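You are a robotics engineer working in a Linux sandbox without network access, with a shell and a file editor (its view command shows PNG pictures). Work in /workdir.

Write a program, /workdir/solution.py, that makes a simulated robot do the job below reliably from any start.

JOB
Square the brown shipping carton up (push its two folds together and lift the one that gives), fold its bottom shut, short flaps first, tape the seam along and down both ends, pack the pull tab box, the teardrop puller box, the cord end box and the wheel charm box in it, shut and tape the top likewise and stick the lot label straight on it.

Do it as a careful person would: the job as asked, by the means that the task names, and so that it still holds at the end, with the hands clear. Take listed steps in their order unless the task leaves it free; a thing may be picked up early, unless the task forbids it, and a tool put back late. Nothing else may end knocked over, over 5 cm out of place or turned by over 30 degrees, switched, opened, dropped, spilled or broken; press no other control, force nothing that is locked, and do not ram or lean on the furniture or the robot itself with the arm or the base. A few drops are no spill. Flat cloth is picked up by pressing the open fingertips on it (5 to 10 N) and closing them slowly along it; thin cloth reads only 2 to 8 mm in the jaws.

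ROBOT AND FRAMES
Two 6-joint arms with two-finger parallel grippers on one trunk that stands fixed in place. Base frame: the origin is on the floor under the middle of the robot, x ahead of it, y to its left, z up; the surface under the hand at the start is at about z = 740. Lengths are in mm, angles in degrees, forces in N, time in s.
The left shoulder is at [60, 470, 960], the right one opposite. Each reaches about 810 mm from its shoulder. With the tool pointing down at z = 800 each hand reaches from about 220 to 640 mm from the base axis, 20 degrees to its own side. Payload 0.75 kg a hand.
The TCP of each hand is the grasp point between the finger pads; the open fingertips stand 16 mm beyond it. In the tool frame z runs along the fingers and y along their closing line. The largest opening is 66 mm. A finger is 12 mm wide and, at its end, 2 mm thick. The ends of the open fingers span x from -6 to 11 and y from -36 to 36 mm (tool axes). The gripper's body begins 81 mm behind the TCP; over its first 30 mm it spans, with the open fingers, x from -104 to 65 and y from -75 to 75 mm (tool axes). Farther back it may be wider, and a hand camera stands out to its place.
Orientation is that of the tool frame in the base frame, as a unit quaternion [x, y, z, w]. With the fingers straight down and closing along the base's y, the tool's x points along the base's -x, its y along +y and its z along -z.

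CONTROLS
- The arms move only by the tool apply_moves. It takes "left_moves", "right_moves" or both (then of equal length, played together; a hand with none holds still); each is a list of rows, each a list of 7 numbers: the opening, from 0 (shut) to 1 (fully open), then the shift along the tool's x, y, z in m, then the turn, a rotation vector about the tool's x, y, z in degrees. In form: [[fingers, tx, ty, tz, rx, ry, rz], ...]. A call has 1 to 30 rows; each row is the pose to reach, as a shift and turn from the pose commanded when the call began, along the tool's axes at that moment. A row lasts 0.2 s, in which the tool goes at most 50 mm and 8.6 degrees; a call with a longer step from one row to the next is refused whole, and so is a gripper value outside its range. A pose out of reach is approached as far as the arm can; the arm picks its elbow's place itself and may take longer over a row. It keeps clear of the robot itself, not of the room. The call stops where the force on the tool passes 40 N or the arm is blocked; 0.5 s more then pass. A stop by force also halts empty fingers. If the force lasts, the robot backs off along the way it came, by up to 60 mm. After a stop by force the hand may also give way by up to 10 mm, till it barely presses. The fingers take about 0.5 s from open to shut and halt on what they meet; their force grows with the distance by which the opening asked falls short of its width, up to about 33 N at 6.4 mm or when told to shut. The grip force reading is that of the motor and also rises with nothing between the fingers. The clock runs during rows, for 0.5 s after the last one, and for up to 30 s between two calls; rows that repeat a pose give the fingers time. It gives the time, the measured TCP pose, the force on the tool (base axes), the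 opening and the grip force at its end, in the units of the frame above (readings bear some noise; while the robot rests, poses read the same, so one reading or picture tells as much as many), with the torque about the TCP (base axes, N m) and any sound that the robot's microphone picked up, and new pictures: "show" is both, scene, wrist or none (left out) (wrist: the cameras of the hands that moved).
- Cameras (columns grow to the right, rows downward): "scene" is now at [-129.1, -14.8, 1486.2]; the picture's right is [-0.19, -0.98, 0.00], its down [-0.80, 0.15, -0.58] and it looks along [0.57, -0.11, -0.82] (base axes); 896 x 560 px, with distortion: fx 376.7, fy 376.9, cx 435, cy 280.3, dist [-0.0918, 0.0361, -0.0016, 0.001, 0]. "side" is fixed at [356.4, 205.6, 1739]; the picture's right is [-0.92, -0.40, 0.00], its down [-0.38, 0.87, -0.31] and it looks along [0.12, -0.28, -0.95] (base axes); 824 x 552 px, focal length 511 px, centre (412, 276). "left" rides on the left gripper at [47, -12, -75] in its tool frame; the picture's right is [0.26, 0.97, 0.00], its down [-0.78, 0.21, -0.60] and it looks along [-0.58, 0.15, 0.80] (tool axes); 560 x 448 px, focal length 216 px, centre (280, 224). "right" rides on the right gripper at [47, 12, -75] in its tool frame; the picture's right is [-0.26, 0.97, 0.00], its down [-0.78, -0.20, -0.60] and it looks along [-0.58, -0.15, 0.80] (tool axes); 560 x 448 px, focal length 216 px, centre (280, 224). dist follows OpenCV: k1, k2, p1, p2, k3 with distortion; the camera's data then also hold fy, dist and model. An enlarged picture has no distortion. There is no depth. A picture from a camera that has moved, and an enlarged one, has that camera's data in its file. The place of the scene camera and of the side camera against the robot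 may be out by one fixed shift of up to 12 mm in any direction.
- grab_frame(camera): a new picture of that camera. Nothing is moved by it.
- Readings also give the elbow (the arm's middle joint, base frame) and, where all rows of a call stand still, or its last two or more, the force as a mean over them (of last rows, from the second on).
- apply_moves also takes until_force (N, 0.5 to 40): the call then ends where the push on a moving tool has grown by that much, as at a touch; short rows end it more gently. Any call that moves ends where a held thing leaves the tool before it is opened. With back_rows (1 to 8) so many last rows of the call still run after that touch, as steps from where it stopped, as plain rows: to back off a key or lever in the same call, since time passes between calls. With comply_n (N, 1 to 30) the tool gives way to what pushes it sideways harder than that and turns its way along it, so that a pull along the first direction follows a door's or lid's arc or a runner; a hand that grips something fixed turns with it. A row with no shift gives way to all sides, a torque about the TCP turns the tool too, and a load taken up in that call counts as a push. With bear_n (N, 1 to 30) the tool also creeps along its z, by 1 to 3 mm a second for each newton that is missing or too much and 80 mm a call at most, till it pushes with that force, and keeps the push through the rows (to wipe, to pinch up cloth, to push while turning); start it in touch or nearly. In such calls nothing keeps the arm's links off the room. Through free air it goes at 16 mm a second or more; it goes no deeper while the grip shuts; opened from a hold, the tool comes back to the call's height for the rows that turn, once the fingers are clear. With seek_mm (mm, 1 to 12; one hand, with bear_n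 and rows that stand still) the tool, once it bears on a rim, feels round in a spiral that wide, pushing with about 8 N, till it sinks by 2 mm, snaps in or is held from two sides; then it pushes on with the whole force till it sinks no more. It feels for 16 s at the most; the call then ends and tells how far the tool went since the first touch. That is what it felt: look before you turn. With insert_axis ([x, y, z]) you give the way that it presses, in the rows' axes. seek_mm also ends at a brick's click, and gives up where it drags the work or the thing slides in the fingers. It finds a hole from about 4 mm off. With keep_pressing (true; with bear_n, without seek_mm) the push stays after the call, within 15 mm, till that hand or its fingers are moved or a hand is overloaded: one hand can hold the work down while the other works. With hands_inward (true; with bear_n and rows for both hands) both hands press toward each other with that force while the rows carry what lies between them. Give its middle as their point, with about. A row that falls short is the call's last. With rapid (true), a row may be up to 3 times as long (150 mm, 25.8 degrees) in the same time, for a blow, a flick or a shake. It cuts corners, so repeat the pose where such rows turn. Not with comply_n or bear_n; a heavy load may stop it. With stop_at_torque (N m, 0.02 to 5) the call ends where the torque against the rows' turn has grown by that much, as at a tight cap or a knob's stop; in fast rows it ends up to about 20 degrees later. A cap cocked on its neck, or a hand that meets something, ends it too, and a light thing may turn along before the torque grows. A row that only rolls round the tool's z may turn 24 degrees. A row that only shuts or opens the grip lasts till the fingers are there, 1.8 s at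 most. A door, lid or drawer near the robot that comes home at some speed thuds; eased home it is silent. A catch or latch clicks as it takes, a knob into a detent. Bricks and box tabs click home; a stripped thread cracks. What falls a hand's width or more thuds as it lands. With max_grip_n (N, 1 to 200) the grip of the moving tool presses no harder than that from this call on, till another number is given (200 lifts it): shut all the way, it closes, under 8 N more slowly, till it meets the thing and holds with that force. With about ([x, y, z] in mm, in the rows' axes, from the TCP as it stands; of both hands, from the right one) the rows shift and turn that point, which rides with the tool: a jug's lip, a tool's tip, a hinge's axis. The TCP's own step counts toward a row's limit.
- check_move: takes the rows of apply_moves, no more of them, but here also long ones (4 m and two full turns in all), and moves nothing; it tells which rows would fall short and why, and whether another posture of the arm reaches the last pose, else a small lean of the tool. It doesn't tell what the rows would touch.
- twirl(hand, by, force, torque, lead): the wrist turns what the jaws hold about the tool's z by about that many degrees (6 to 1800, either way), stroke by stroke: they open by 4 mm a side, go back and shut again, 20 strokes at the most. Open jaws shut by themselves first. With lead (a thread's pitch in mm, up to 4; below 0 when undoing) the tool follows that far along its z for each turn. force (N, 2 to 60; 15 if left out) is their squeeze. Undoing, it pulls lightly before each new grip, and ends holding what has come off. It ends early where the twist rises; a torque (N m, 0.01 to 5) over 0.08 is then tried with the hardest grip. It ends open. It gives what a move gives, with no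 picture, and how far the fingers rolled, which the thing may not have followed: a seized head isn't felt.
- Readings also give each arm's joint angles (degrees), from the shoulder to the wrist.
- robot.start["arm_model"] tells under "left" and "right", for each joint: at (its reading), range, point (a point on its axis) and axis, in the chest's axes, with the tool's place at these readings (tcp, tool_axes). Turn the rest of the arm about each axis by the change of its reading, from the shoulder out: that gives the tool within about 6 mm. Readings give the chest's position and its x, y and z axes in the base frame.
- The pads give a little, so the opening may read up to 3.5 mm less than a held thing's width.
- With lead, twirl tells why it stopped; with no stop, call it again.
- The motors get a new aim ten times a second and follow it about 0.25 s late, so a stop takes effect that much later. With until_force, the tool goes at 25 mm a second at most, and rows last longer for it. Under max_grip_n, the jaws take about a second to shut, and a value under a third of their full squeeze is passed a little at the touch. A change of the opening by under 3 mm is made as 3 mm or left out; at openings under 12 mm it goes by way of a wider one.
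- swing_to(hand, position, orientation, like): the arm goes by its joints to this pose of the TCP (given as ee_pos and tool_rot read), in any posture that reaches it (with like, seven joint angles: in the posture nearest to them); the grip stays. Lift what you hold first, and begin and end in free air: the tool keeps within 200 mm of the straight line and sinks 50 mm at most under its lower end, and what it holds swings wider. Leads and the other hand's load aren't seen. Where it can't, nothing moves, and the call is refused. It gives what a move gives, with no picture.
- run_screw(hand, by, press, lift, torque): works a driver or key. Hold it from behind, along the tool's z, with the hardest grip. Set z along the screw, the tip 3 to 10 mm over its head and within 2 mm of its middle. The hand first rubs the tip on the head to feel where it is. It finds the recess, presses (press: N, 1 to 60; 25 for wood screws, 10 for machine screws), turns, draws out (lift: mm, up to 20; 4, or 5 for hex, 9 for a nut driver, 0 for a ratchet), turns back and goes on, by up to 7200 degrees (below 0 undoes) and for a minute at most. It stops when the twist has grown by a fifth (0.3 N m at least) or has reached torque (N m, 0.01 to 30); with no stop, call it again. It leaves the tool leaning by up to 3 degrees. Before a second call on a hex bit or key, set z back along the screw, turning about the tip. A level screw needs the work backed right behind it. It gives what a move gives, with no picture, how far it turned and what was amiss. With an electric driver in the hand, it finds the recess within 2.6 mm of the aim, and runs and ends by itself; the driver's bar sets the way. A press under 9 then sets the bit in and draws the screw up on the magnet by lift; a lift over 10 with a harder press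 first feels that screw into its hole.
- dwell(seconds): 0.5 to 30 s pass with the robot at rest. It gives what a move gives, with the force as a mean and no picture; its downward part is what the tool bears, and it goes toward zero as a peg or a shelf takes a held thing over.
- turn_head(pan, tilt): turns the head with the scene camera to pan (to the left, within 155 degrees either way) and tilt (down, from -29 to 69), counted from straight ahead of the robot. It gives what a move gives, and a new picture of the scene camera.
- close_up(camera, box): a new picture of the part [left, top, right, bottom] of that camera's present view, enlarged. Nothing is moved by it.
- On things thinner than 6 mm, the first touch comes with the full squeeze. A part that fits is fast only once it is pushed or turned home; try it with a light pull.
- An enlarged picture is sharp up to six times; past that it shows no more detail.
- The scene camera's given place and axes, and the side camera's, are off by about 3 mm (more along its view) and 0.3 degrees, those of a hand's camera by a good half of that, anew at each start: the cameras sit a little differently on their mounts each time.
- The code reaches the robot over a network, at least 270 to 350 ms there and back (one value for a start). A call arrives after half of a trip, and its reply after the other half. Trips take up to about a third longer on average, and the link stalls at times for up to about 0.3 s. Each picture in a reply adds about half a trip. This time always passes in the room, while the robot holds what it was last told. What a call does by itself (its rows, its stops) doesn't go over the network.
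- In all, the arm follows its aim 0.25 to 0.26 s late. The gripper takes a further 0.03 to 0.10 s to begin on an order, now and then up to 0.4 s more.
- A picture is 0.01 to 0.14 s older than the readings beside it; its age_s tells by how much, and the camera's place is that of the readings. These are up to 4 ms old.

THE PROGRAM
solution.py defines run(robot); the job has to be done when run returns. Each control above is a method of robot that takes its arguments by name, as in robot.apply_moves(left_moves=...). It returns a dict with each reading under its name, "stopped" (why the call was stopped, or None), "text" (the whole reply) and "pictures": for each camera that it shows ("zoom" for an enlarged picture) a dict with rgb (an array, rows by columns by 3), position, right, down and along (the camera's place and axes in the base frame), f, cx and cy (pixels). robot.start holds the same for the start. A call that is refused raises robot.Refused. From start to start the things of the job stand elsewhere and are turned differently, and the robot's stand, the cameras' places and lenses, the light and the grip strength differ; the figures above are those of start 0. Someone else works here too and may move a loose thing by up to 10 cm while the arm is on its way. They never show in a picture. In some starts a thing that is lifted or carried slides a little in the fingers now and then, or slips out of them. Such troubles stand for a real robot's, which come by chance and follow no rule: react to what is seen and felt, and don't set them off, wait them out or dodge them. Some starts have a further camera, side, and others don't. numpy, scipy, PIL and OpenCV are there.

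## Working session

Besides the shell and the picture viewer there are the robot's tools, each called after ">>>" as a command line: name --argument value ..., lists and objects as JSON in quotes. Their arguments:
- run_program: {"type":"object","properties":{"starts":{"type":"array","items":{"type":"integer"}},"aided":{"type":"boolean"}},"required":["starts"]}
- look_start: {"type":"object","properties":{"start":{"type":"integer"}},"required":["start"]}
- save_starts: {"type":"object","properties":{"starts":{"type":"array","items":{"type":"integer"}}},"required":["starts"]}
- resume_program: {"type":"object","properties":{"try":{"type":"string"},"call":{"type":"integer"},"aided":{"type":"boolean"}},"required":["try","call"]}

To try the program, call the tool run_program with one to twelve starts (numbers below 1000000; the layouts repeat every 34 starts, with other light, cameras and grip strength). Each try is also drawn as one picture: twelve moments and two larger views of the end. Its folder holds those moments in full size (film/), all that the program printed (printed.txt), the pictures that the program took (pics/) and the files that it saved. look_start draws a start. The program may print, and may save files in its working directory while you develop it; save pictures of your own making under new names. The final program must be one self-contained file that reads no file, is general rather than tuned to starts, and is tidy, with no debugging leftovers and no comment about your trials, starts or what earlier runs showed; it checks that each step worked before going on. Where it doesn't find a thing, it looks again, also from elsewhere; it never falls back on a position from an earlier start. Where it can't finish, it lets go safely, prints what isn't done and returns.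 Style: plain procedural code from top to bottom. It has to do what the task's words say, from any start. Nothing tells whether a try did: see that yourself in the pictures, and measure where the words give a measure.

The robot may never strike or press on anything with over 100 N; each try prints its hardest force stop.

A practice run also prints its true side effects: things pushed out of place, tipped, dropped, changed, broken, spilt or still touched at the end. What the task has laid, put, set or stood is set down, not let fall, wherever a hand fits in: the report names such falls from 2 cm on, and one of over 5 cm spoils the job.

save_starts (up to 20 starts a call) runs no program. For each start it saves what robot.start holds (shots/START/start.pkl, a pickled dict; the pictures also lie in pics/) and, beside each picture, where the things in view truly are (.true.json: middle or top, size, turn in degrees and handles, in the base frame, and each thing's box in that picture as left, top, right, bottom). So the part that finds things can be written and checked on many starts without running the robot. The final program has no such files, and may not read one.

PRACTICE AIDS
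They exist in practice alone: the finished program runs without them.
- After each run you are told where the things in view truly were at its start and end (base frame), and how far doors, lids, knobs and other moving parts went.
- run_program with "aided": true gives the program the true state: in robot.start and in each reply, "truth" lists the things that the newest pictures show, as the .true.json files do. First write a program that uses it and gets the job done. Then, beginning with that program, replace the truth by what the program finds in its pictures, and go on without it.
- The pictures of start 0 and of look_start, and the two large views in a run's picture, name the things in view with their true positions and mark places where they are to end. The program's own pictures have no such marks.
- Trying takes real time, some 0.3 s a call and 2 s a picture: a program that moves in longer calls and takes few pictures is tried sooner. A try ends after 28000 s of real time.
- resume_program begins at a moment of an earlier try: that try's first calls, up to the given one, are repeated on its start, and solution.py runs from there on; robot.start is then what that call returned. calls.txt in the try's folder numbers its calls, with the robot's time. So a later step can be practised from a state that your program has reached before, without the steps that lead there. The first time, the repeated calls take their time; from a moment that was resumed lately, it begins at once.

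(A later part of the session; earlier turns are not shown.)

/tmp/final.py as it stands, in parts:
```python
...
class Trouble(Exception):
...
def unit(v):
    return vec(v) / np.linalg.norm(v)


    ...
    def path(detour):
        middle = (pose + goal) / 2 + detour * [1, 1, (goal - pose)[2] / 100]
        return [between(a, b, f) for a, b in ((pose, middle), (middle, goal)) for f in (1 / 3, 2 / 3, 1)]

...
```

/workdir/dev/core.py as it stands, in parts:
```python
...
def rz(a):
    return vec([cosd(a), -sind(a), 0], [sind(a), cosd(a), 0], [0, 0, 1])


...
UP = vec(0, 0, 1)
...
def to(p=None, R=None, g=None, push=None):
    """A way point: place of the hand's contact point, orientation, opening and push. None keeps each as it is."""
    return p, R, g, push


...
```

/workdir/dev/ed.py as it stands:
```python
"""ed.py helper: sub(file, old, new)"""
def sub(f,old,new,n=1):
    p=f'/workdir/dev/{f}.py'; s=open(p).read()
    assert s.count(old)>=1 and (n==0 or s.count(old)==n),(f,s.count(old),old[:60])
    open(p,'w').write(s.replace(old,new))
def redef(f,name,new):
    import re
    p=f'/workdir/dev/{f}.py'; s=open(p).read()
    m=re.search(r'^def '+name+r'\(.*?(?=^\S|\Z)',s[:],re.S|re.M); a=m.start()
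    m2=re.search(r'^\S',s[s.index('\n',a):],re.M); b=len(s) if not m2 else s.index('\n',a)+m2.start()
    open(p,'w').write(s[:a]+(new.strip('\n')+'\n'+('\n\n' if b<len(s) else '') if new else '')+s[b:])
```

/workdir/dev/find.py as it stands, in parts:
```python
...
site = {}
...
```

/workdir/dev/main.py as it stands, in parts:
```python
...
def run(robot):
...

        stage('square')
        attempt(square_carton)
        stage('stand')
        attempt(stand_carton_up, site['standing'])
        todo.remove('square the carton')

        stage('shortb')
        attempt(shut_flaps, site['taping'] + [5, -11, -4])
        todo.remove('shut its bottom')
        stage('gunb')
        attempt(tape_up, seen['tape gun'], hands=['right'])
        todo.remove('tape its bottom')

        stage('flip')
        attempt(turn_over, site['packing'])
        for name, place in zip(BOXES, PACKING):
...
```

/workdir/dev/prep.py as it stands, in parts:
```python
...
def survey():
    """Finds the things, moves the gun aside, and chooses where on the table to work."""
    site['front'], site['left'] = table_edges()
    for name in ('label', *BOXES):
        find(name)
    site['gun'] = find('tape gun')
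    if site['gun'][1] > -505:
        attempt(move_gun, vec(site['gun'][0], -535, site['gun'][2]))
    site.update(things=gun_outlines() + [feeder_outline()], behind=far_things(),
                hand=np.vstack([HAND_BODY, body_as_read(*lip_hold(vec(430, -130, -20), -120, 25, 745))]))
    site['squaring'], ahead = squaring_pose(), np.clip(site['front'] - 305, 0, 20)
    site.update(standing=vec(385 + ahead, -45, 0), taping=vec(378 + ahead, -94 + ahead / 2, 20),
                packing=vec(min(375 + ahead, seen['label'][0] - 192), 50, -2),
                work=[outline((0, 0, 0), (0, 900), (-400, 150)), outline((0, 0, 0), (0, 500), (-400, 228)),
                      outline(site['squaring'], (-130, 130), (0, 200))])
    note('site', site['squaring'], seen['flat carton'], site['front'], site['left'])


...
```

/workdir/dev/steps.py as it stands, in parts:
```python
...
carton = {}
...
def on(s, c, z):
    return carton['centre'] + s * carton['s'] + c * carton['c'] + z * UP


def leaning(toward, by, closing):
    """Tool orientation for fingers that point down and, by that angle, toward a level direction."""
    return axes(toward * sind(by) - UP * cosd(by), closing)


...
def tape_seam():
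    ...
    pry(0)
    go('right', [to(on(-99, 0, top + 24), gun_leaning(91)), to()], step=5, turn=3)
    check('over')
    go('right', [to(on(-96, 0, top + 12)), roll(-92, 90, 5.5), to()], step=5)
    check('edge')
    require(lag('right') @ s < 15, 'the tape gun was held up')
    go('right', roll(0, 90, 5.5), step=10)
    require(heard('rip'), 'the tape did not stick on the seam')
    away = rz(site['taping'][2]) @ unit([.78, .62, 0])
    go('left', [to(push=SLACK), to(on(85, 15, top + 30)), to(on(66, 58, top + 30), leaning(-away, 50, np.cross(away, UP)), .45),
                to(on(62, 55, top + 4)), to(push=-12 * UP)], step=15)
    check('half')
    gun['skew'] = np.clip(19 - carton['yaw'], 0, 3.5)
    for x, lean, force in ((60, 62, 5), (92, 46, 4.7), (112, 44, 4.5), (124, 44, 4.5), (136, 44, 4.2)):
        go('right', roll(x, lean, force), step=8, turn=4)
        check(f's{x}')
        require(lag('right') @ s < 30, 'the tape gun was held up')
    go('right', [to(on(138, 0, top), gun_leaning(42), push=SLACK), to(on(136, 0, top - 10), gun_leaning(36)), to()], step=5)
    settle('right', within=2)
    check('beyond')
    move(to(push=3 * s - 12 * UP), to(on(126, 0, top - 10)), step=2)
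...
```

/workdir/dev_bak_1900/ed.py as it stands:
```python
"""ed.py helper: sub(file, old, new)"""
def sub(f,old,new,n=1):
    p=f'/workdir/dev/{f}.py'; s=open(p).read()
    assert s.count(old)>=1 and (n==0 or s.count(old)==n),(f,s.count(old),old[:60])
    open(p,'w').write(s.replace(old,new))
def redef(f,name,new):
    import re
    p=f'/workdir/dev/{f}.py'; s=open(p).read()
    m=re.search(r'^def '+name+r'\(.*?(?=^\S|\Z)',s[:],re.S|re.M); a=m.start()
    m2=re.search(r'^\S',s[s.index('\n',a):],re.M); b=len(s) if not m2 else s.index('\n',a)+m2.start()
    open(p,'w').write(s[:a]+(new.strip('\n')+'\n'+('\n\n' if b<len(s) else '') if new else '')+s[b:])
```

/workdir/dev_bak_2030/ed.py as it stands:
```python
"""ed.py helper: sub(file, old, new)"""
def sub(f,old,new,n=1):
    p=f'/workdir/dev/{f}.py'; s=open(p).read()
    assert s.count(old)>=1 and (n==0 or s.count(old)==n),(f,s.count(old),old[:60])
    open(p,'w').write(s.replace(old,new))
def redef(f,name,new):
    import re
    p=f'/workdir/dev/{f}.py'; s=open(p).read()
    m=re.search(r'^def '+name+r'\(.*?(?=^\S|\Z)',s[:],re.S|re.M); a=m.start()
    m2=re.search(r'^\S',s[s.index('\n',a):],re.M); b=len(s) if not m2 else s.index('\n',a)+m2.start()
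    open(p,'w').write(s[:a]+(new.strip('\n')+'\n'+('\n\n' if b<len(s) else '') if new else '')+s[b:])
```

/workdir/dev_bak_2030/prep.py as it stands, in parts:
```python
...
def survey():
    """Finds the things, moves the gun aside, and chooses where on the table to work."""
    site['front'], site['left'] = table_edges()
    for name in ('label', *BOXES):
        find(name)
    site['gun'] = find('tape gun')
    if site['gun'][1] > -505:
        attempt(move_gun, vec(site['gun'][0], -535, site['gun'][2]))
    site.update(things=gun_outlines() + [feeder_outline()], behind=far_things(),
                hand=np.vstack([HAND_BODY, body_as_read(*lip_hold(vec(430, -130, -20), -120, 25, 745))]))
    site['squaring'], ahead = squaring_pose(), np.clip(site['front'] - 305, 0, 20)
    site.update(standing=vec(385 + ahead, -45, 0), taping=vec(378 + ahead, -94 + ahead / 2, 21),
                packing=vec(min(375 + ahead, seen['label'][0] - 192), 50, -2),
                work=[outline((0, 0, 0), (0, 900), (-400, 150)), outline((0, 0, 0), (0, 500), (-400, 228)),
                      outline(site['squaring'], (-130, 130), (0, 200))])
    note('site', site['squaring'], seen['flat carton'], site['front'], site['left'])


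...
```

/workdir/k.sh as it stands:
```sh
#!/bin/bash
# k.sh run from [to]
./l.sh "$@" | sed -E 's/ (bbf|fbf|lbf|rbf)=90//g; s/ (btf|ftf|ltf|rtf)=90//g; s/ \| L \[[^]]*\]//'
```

```bash
cd /workdir; cat dev/win5.py; cat r.sh b.sh; cat dev/tail.py
```

```text
exec(open('/workdir/dev/win4.py').read().split("if __name__=='__main__':\n  for pose")[0])
from scipy.spatial import cKDTree
GUN=np.vstack([disc(37.5,9,r,np.arange(744,797,6)) for r in (20,40,54)]+[disc(141.5,-50.5,12,np.arange(742,799,6)),block(np.arange(-150,150,6),(-28,-8),(754,781)),block(np.arange(-35,155,8),(-64,-40,-10,25),(742,796))])
CLL=cloud(.45); CLR=cloud(.33)
def body(pose,top,lam,hold=(62,55),lean=50,ang=38.5,site_yaw=21,roll=0):
    s,c=stand_at(vec(pose)); gun['slip']=vec(0,0,0,0,lam,0); gun['skew']=np.clip(20-pose[2],0,3.5)
    away=rz(site_yaw+ang)[:,0]; R=leaning(-away,lean,np.cross(away,UP))@rz(roll); p=on(*hold,top+4)-R@TIP
    t=cKDTree(CLL@R.T+p); best=[]
    for x,z,a in ((0,12,90),(30,12,76),(60,12,62),(92,12,46),(136,12,44),(148,-12,49),(136,-10,36),(126,-60,34),(126,-52,72)):
        Rg=gun_leaning(a); cont=in_hand(ROLLER_ON_GUN,gun['slip']); pg=on(x,0,top+z)-Rg@cont
        best.append(t.query(np.vstack([in_hand(GUN,gun['slip']),CLR])@Rg.T+pg)[0].min())
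    return np.round(best).astype(int)
for hold,lean,ang in (((62,55),50,38.5),((62,55),50,48),((62,55),58,38.5),((62,55),58,46),((75,57),58,46),((85,57),58,44),((85,57),62,46),((85,57),58,52),((90,57),50,46)):
    print(hold,lean,ang)
    for pose in ((379,-89,16),(378,-94,21),(378,-94,26)):
        r=[]
        for top in (909,836):
            out,q,pts,H=clear(pose,top,-4,hold,lean,ang,np.clip(20-pose[2],0,3.5),21); r+=[top,round(min(o[0] for o in out)),q.round().astype(int).tolist()]
        print('  ',pose,*r,body(pose,909,-4,hold,lean,ang))
#!/bin/bash
# r.sh [UNTIL=stage] run:mark ... : build solution.py for resumes at these marks; prints the call numbers
cd /workdir
python3 - "$@" > dev/_state.py <<'P'
import sys,glob,json
S=[]
for a in sys.argv[1:]:
    if '=' in a: print('%s=%r'%tuple(a.split('='))); continue
    run,mk=a.split(':'); d=sorted(glob.glob(f'/workdir/runs/{run}*'),key=len)[0]
    L=[l for l in open(d+'/marks.txt') if l.split()[0]==mk][-1]; st=json.loads(L.split(' ',1)[1]); S.append(st)
    print(d.split('/')[-1],[l.strip() for l in open(d+'/calls.txt') if 'dwell' in l and abs(float(l.split()[1])-st['time'])<.6],file=sys.stderr)
print('STATES=%r'%S)
P
./b.sh _state vision find steps prep main tail
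#!/bin/bash
# b.sh files... : build solution.py from core + dbg + given dev files
cd /workdir; f=""; for x in "$@"; do f="$f dev/$x.py"; done; cat dev/core.py dev/dbg.py $f > solution.py; python3 -m py_compile solution.py


# ---- dev overrides
class Done(BaseException): pass
_attempt,_ready,_run,_park=attempt,get_ready,run,park_boxes
def attempt(*a,**k):
    if SKIP[0] is None: return _attempt(*a,**k)
def get_ready(robot):
    if 'STATES' in globals():
        resume(robot)
        if stage('park'): park_boxes()
    else:
        MEM.update(side='side' in robot.start['pictures'], aided='truth' in robot.start); _ready(robot)
def trace(trouble):
    builtins.print('TROUBLE', str(trouble)[:90], [f'{f.name}:{f.lineno}' for f in traceback.extract_tb(trouble.__traceback__)][2:8])
    print('TROUBLE', repr(trouble), [f'{f.name}:{f.lineno}' for f in traceback.extract_tb(trouble.__traceback__)])
    if DRY: raise trouble
def run(robot):
    try: _run(robot)
    except Done: pass
```

```bash
cd /workdir && cat > /tmp/p1.py <<'E'
import sys; sys.path.insert(0,'/workdir/dev')
from ed import *
sub('steps',"away = rz(site['taping'][2]) @ unit([.78, .62, 0])","away = rz(site['taping'][2] + 44)[:, 0]")
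sub('steps',"to(on(66, 58, top + 30), leaning(-away, 50, np.cross(away, UP)), .45),\n                to(on(62, 55, top + 4))","to(on(88, 56, top + 30), leaning(-away, 58, np.cross(away, UP)), .35),\n                to(on(84, 52, top + 4))")
sub('steps',"np.clip(19 - carton['yaw'], 0, 3.5)","np.clip(20 - carton['yaw'], 0, 3.5)")
sub('prep',"-94 + ahead / 2, 20)","-94 + ahead / 2, 21)")
sub('main',"[5, -11, -4]","[5, -11, -3]")
E
python3 /tmp/p1.py; cat dev/dbg.py | sed -n 1,170p; CUT=150 ./k.sh 100_start66 square stand | head -60
```

```text
# ---- debugging aids
import builtins, json
from PIL import Image
np.set_printoptions(precision=1, suppress=True, linewidth=200)
T = {}
MEM = {}; WARN=[0]
def print(*a):
    if bot is not None and hasattr(bot, 'apply_moves'): builtins.print(*a, file=open('out.txt', 'a'))
    else: builtins.print(*a)
def rep(h, tag='', J=0):
    a = arm[h]
    print(f"{tag} t={latest['time']:.0f} {h[0]} aim {aim(h)} err {point(h)-aim(h)} rot {rotvec(a['facing']@a['R'].T)} F {a['force']} w {a['width']}" + (f" J {a['angles']}" if J else ''))
def dproj(c, P):
    d = np.atleast_2d(vec(P)) - c['position']; x = d@c['right']/(d@c['along']); y = d@c['down']/(d@c['along'])
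    if c.get('dist') is not None:
        k1, k2, p1, p2, k3 = c['dist']; r2 = x*x+y*y; k = 1+r2*(k1+r2*(k2+r2*k3))
        x, y = x*k+2*p1*x*y+p2*(r2+2*x*x), y*k+p1*(r2+2*y*y)+2*p2*x*y
    return np.column_stack([c['cx']+c['f']*x, c['cy']+c.get('fy', c['f'])*y])
def dsave(p, name):
    Image.fromarray(p['rgb']).save(name+'.png')
    json.dump({k: (np.asarray(v).tolist()) for k, v in p.items() if k != 'rgb'}, open(name+'.json', 'w'))
def snap(cam, name, P=None, size=300):
    c = p = bot.grab_frame(camera=cam)['pictures'][cam]
    if P is not None:
        u, v = dproj(c, P)[0]; H, W = c['rgb'].shape[:2]; hw = min(W/2, c['f']*size/2/np.linalg.norm(vec(P)-c['position'])); hh = hw*H/W
        u = np.clip(u, hw, W-hw); v = np.clip(v, hh, H-hh)
        p = bot.close_up(camera=cam, box=[int(u-hw), int(v-hh), int(u+hw), int(v+hh)])['pictures']['zoom']
    dsave(p, name); return p
def tru(*names, cams=('scene', 'side')):
    T.clear()
    for c in cams:
        if c=='side' and not MEM.get('side'): continue
        for t in bot.grab_frame(camera=c).get('truth') or []: T[t['name'].replace('brown shipping carton', 'C')] = t
    for n, t in T.items():
        if any(k in n for k in names): print('   ', n, {k: v for k, v in t.items() if k in ('centre', 'top', 'yaw', 'tilt', 'now', 'foot_top_z')})
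    return T
def angs(tag='', cams=('side',)):
    tru(cams=cams)
    print('  ', tag, ' '.join(f"{''.join(w[0] for w in n.split()[1:])}={t['now']:.0f}" for n, t in sorted(T.items()) if 'now' in t and abs(t['now']) > 1.5), '|', ' '.join(f"{n} {t.get('centre', t.get('top'))} y{t['yaw']} t{t.get('tilt')}" for n, t in T.items() if n in ('C', 'C inside')))
def flat_truth():
    t = tru()['C inside']; C = rz(t['yaw']+90); c = vec(t['top'][0], t['top'][1], 0)+C@vec(40, 0, 0)
    return C, (lambda x, y, z: c+C@vec(x, y, z))
import pickle, zlib, base64
SKIP=[None]
def resume(robot):
    global bot
    STATE=min(STATES,key=lambda s:abs(s['time']-robot.start['time'])); st=pickle.loads(zlib.decompress(base64.b64decode(STATE['blob'])))
    bot=robot; arm.update(st['arm']); eyes.update(st['eyes']); seen.update(st['seen']); site.update(st['site']); carton.update(st['carton']); gun.update(st['gun']); MEM.update(st['mem']); MEM['aided']='truth' in robot.start; SKIP[0]=STATE['name']
    if carton: carton.setdefault('bent',{})
    site.setdefault('hand',HAND_BODY)
    take_readings(robot.start)
def mark(name):
    take_readings(bot.dwell(seconds=.5))
    blob=base64.b64encode(zlib.compress(pickle.dumps(dict(arm=arm,eyes=eyes,seen=seen,site=site,carton=carton,gun=gun,mem=MEM)))).decode()
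    open('marks.txt', 'a').write(name+' '+json.dumps(dict(time=latest['time'],name=name,blob=blob))+'\n')
class Done(Exception): pass
def stage(name):
    if SKIP[0] is not None:
        if SKIP[0]!=name: return False
        SKIP[0]=None
    elif name==globals().get('UNTIL'): raise Done
    else: mark(name)
    note('--',name); return True


def others(cams=('side','scene')):
    tru(cams=cams)
    for n,t in T.items():
        if not n.startswith('C ') and not n.endswith('box') and 'label' not in n and 'leaflet' not in n: print('     ',n,{k:v for k,v in t.items() if k not in('name','box')})
def gun_true(zguess):
    """true gun pose (origin, axes) from truth"""
    g=tru()['red tape gun']; c=vec(g['centre']); d=unit(vec(g['handles'][0])-c)
    u=unit(UP-d*(UP@d)); v=np.cross(d,u); al=np.clip(cosd(g['tilt'])/u[2],-1,1)
    z=max((al*u+s*np.sqrt(1-al*al)*v for s in(1,-1)),key=lambda z:z@zguess)
    a=np.degrees(np.arctan2(-17.5,-93.7)); x=rot(-a*z)@d
    return c,np.column_stack([x,np.cross(z,x),z])
ROLLER=vec(141.5,-50.5,0)
def gun_calib():
    a=arm['right']; c,G=gun_true(-a['facing'][:,2])
    a['contact']=a['facing'].T@(c+G@ROLLER-a['at']); Q=(G@DOWN).T@a['facing']
    print('  gun roller in hand',a['contact'],'rot',rotvec(Q),'true roller',c+G@ROLLER); return Q
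def carton_true():
    """centre and axes (x along length left->right wall, y front->back wall, z bottom->top) of the erected carton"""
    tru(); X=Z=None; pts=[]
    A=lambda n,k='axis': vec(T[n][k])
    print('   T',{n[2:]:(t.get('pivot'),t.get('axis'),t.get('now')) for n,t in T.items() if n.startswith('C ') and 'pivot' in t}, T.get('C'), T.get('C inside'))
def carton_pose(show=True):
    """true centre and axes of the squared carton: X toward the left wall, Y toward the back wall, Z toward its top"""
    tru(); rows=[];
    loc={'left bottom flap':(-112,0,-42),'right bottom flap':(112,0,-42),'left top flap':(-112,0,42),'right top flap':(112,0,42),'front bottom flap':(0,-76,-46),'back bottom flap':(0,77,-46),'front top flap':(0,-76,46),'back top flap':(0,77,46)}
    A=[];B=[]
    for n,l in loc.items():
        if 'C '+n in T: A.append(l); B.append(T['C '+n]['pivot'])
    for n,l in {'C':(0,-76,0),'C back wall':(0,77,0),'C left wall':(-112,0,0),'C right wall':(112,0,0)}.items():
        if n in T: A.append(l); B.append(T[n]['centre'])
    if len(A)<3 or np.linalg.matrix_rank(vec(A)-A[0],5)<2: return vec(*carton['centre'][:2],0),rz(carton['yaw']+90)
    A=vec(A)*[-1,1,1];B=vec(B); r,e=Rotation.align_vectors(B-B.mean(0),A-A.mean(0)); F=r.as_matrix(); c=B.mean(0)-F@A.mean(0)
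    if show: builtins.print('   carton',c,'X',np.round(F[:,0],2).tolist(),'Z',np.round(F[:,2],2).tolist(),f'n{len(A)} e{e/len(A)**.5:.1f}',' '.join(f"{''.join(w[0] for w in n.split()[1:])}={t['now']:.0f}" for n, t in sorted(T.items()) if 'now' in t and abs(t['now']) > 1.5),file=open('out.txt','a'))
    return c,F
_take=take_readings
def take_readings(reply):
    for l in reply.get('text','').split('\n'):
        if l and not l.startswith(('time:','left_','right_','chest','head','left joints allow','right joints allow','picture','truth')) and 'stops so far' not in l: print('   >>',l[:260])
    return _take(reply)
_command_for=command_for
def command_for(h,p,R,push):
    r=_command_for(h,p,R,push); q=arm[h]['q']; lo,hi=arm[h]['range']
    if (q[2]<30 or (q-lo).min()<3 or (hi-q).min()<3) and latest['time']!=WARN[0]: WARN[0]=latest['time']; print('   !! limit',h,p,q)
    return r

def kframe(show=True):
    """work frame of the standing carton: s along the seam (leftward), c across (away), z true height"""
    c,F=carton_pose(show); s=F[:,0]*np.sign(F[1,0]); s=unit([s[0],s[1],0]); K=np.column_stack([s,np.cross(s,UP),UP])
    return K,(lambda *v: vec(c[0],c[1],0)+K@vec(*v))
DRY=False; EXPECT=None
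def expect(c,X,Z):
    global EXPECT
    EXPECT=vec(c),np.column_stack([unit(X),np.cross(unit(Z),unit(X)),unit(Z)])
AIDED=[True]
def check(tag):
    if DRY or not MEM['aided']: return
    MEM['side']=False; c,F=carton_pose(False); K=np.column_stack([carton['s'],carton['c'],UP]); sx=F[:,0]*np.sign(F[:,0]@carton['s'])
    d=K.T@(c-carton['centre']); fl=' '.join(f"{''.join(w[0] for w in n.split()[1:])}={t['now']:.0f}" for n, t in sorted(T.items()) if 'now' in t and abs(t['now']) > 1.5 and n.split()[1:]!=['back','wall'])
    x=''
    if arm['right']['load']>2 and 'red tape gun' in T:
        g,G=gun_true(-arm['right']['facing'][:,2]); x=f"roller {K.T@(g+G@ROLLER-vec(c[0],c[1],0))} a {np.degrees(np.arctan2(-G[2,0],-G[:,0]@K[:,0])):.0f}"
    print(f"{tag:9s} t={latest['time']:.0f} d {d} yaw {np.degrees(np.arctan2(-sx[0],sx[1]))-carton['yaw']:.1f} tilt {np.degrees(np.arccos(np.abs(F[2]).max())):.0f} {fl} | L {K.T@(point('left')-aim('left'))} R {K.T@(point('right')-aim('right'))}",x)
MARKS=()
def see():
    c,F=carton_pose(False); sx=F[:,0]*np.sign(F[1,0]); return stand_at(c,np.degrees(np.arctan2(-sx[0],sx[1])))
def note(*a): print(f"[{latest['time']:.0f}]",*[np.round(x,1) if isinstance(x,(float,np.floating)) else np.round(vec(x),1) if isinstance(x,(list,tuple)) else x for x in a])
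NV=[0]
def noteview(tag,view,mask,parts,pose,share,guess=None):
    if tag=='carton' and MEM.get('aided'): tru(); view['truth']=dict(T,guess=guess,pose=pose,parts=parts)
    NV[0]+=1; name=f'{tag}{NV[0]:02d}'; note(name,pose,'share %.2f'%share); im=view['rgb'].copy(); e=rim(view,mask,parts)
    if len(e):
        for p,g in zip(e,gaps(view,e,parts)): cv2.circle(im,tuple(map(int,p)),2,(0,255,0) if abs(g)<2.5 else (255,0,255) if g>0 else (0,0,255),-1)
    Image.fromarray(im).save(name+'.png'); keepview(name,view)
def keepview(name,view):
    import pickle; pickle.dump({**{k:view[k] for k in('camera','position','axes','f','centre')},'png':cv2.imencode('.png',view['rgb'])[1],'truth':dict(view.get('truth',{}))},open(name+'.pkl','wb'))
def flat_report(tag,goal=None):
    if DRY or not MEM['aided']: return
    tru(cams=('scene',)); t=T.get('C'); w=T['C left wall']['now'] if 'C left wall' in T else 180-T['C back wall']['now'] if 'C back wall' in T else None
    note(tag,'true',t and (t['centre'],t['yaw']+90,t.get('tilt')).__repr__(),'wall',w,'goal',goal,'L',point('left')-aim('left'),'R',point('right')-aim('right'))
def box_report(tag,name,*poses):
    if DRY or not MEM['aided']: return
    tru(cams=('left','scene')); t=T.get(name); a=arm['left']
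    if not t: return note(tag,name,'unseen')
    x=[vec(*(p[:2]-t['centre'][:2]),upper_side(p[2]-t['yaw'])) for p in poses]
    if a['holds']: x+=['in hand',a['facing'].T@(vec(t['centre'])-point('left')),'tilt',t.get('tilt'),'w',a['width']]
    note(tag,name[:5],*x)
def gun_report():
    if DRY or not MEM['aided']: return
    a=arm['right']; tru(cams=('scene','right'))
    if 'red tape gun' not in T: return
    c,G=gun_true(-a['facing'][:,2]); note('  gun true roller',a['facing'].T@(c+G@ROLLER-a['at']),'rot',rotvec(a['facing'].T@G@DOWN),'seen',in_hand(ROLLER_ON_GUN,gun['slip']))
def label_report(tag):
    if DRY or not MEM['aided']: return
    tru(cams=('scene','left')); K=np.column_stack([carton['s'],carton['c'],UP]); t=T.get('lot label')
    if t: note(tag,K.T@(vec(t['centre'])-carton['centre']),'yaw',upper_side(t['yaw']-carton['yaw']),t['tilt'],t['foot_top_z'],'w',arm['left']['width'])
import traceback
_send=send
def send(rows,*a,**o):
    w=' '.join(f'{f.name}:{f.lineno}' for f in traceback.extract_stack() if f.filename==send.__code__.co_filename and f.name not in('run','job','both','go','move','send','attempt','<module>'))
    try: return _send(rows,*a,**o)
    finally:
        if not DRY: open('log.txt','a').write(f"{latest['time']:.0f} {w} "+' | '.join(f"{h[0]} {aim(h).round()} e{point(h)-aim(h)} r{rotvec(arm[h]['facing']@arm[h]['R'].T).round()} F{arm[h]['force'].round()} w{arm[h]['width']} q{arm[h]['angles'].round()}" for h in rows).replace('. ',' ').replace('.]',']').replace('  ',' ').replace('  ',' ').replace('[ ','[')+'\n')
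# ---- end of aids
[278] -- square
[296] dragged true ([450.0, -221.0, 742.0], -18.0, 0) wall 2.0 goal [455. -230. -27.] L [-0.8 -0. -1.3] R [2. 1.6 0.2]
[309] dragged true ([463.0, -229.0, 742.0], -28.0, 0) wall 2.0 goal [455. -230. -27.] L [-1.2 0.1 -1.3] R [1.1 1.2 -0.9]
[335] lip in 50 7.2
[337] lip 742.5 6.5 2.8
[353] 40 true ([469.0, -237.0, 743.0], -29.0, 1) wall 39.5 goal None L [5.7 2. -2.7] R [0.3 0.1 -0. ]
[362] seat -2.7
[366] rest true ([521.0, -171.0, 742.0], -35.0, 0) wall 21.1 goal None L [4.9 3. -5. ] R [-0.4 0.2 1.3]
Trying again, as the carton does not look as it should.
[414] lip in 0 3.7
[417] lip 742.7 6.5 3.1
[430] seat -0.1
 >> stopped in row 10 (right hand): the force on the tool passed its limit at 49 N 
Trying again, as stopped in row 10 (right hand): the force on the tool passed its limit at 49 N 
[482] seat -0.1
 >> stopped in row 9 (right hand): the force on the tool passed its limit at 42 N 
TROUBLE Trouble('stopped in row 9 (right hand): the force on the tool passed its limit at 42 N 
Stopped, as stopped in row 9 (right hand): the force on the tool passed its limit at 42 N 
```

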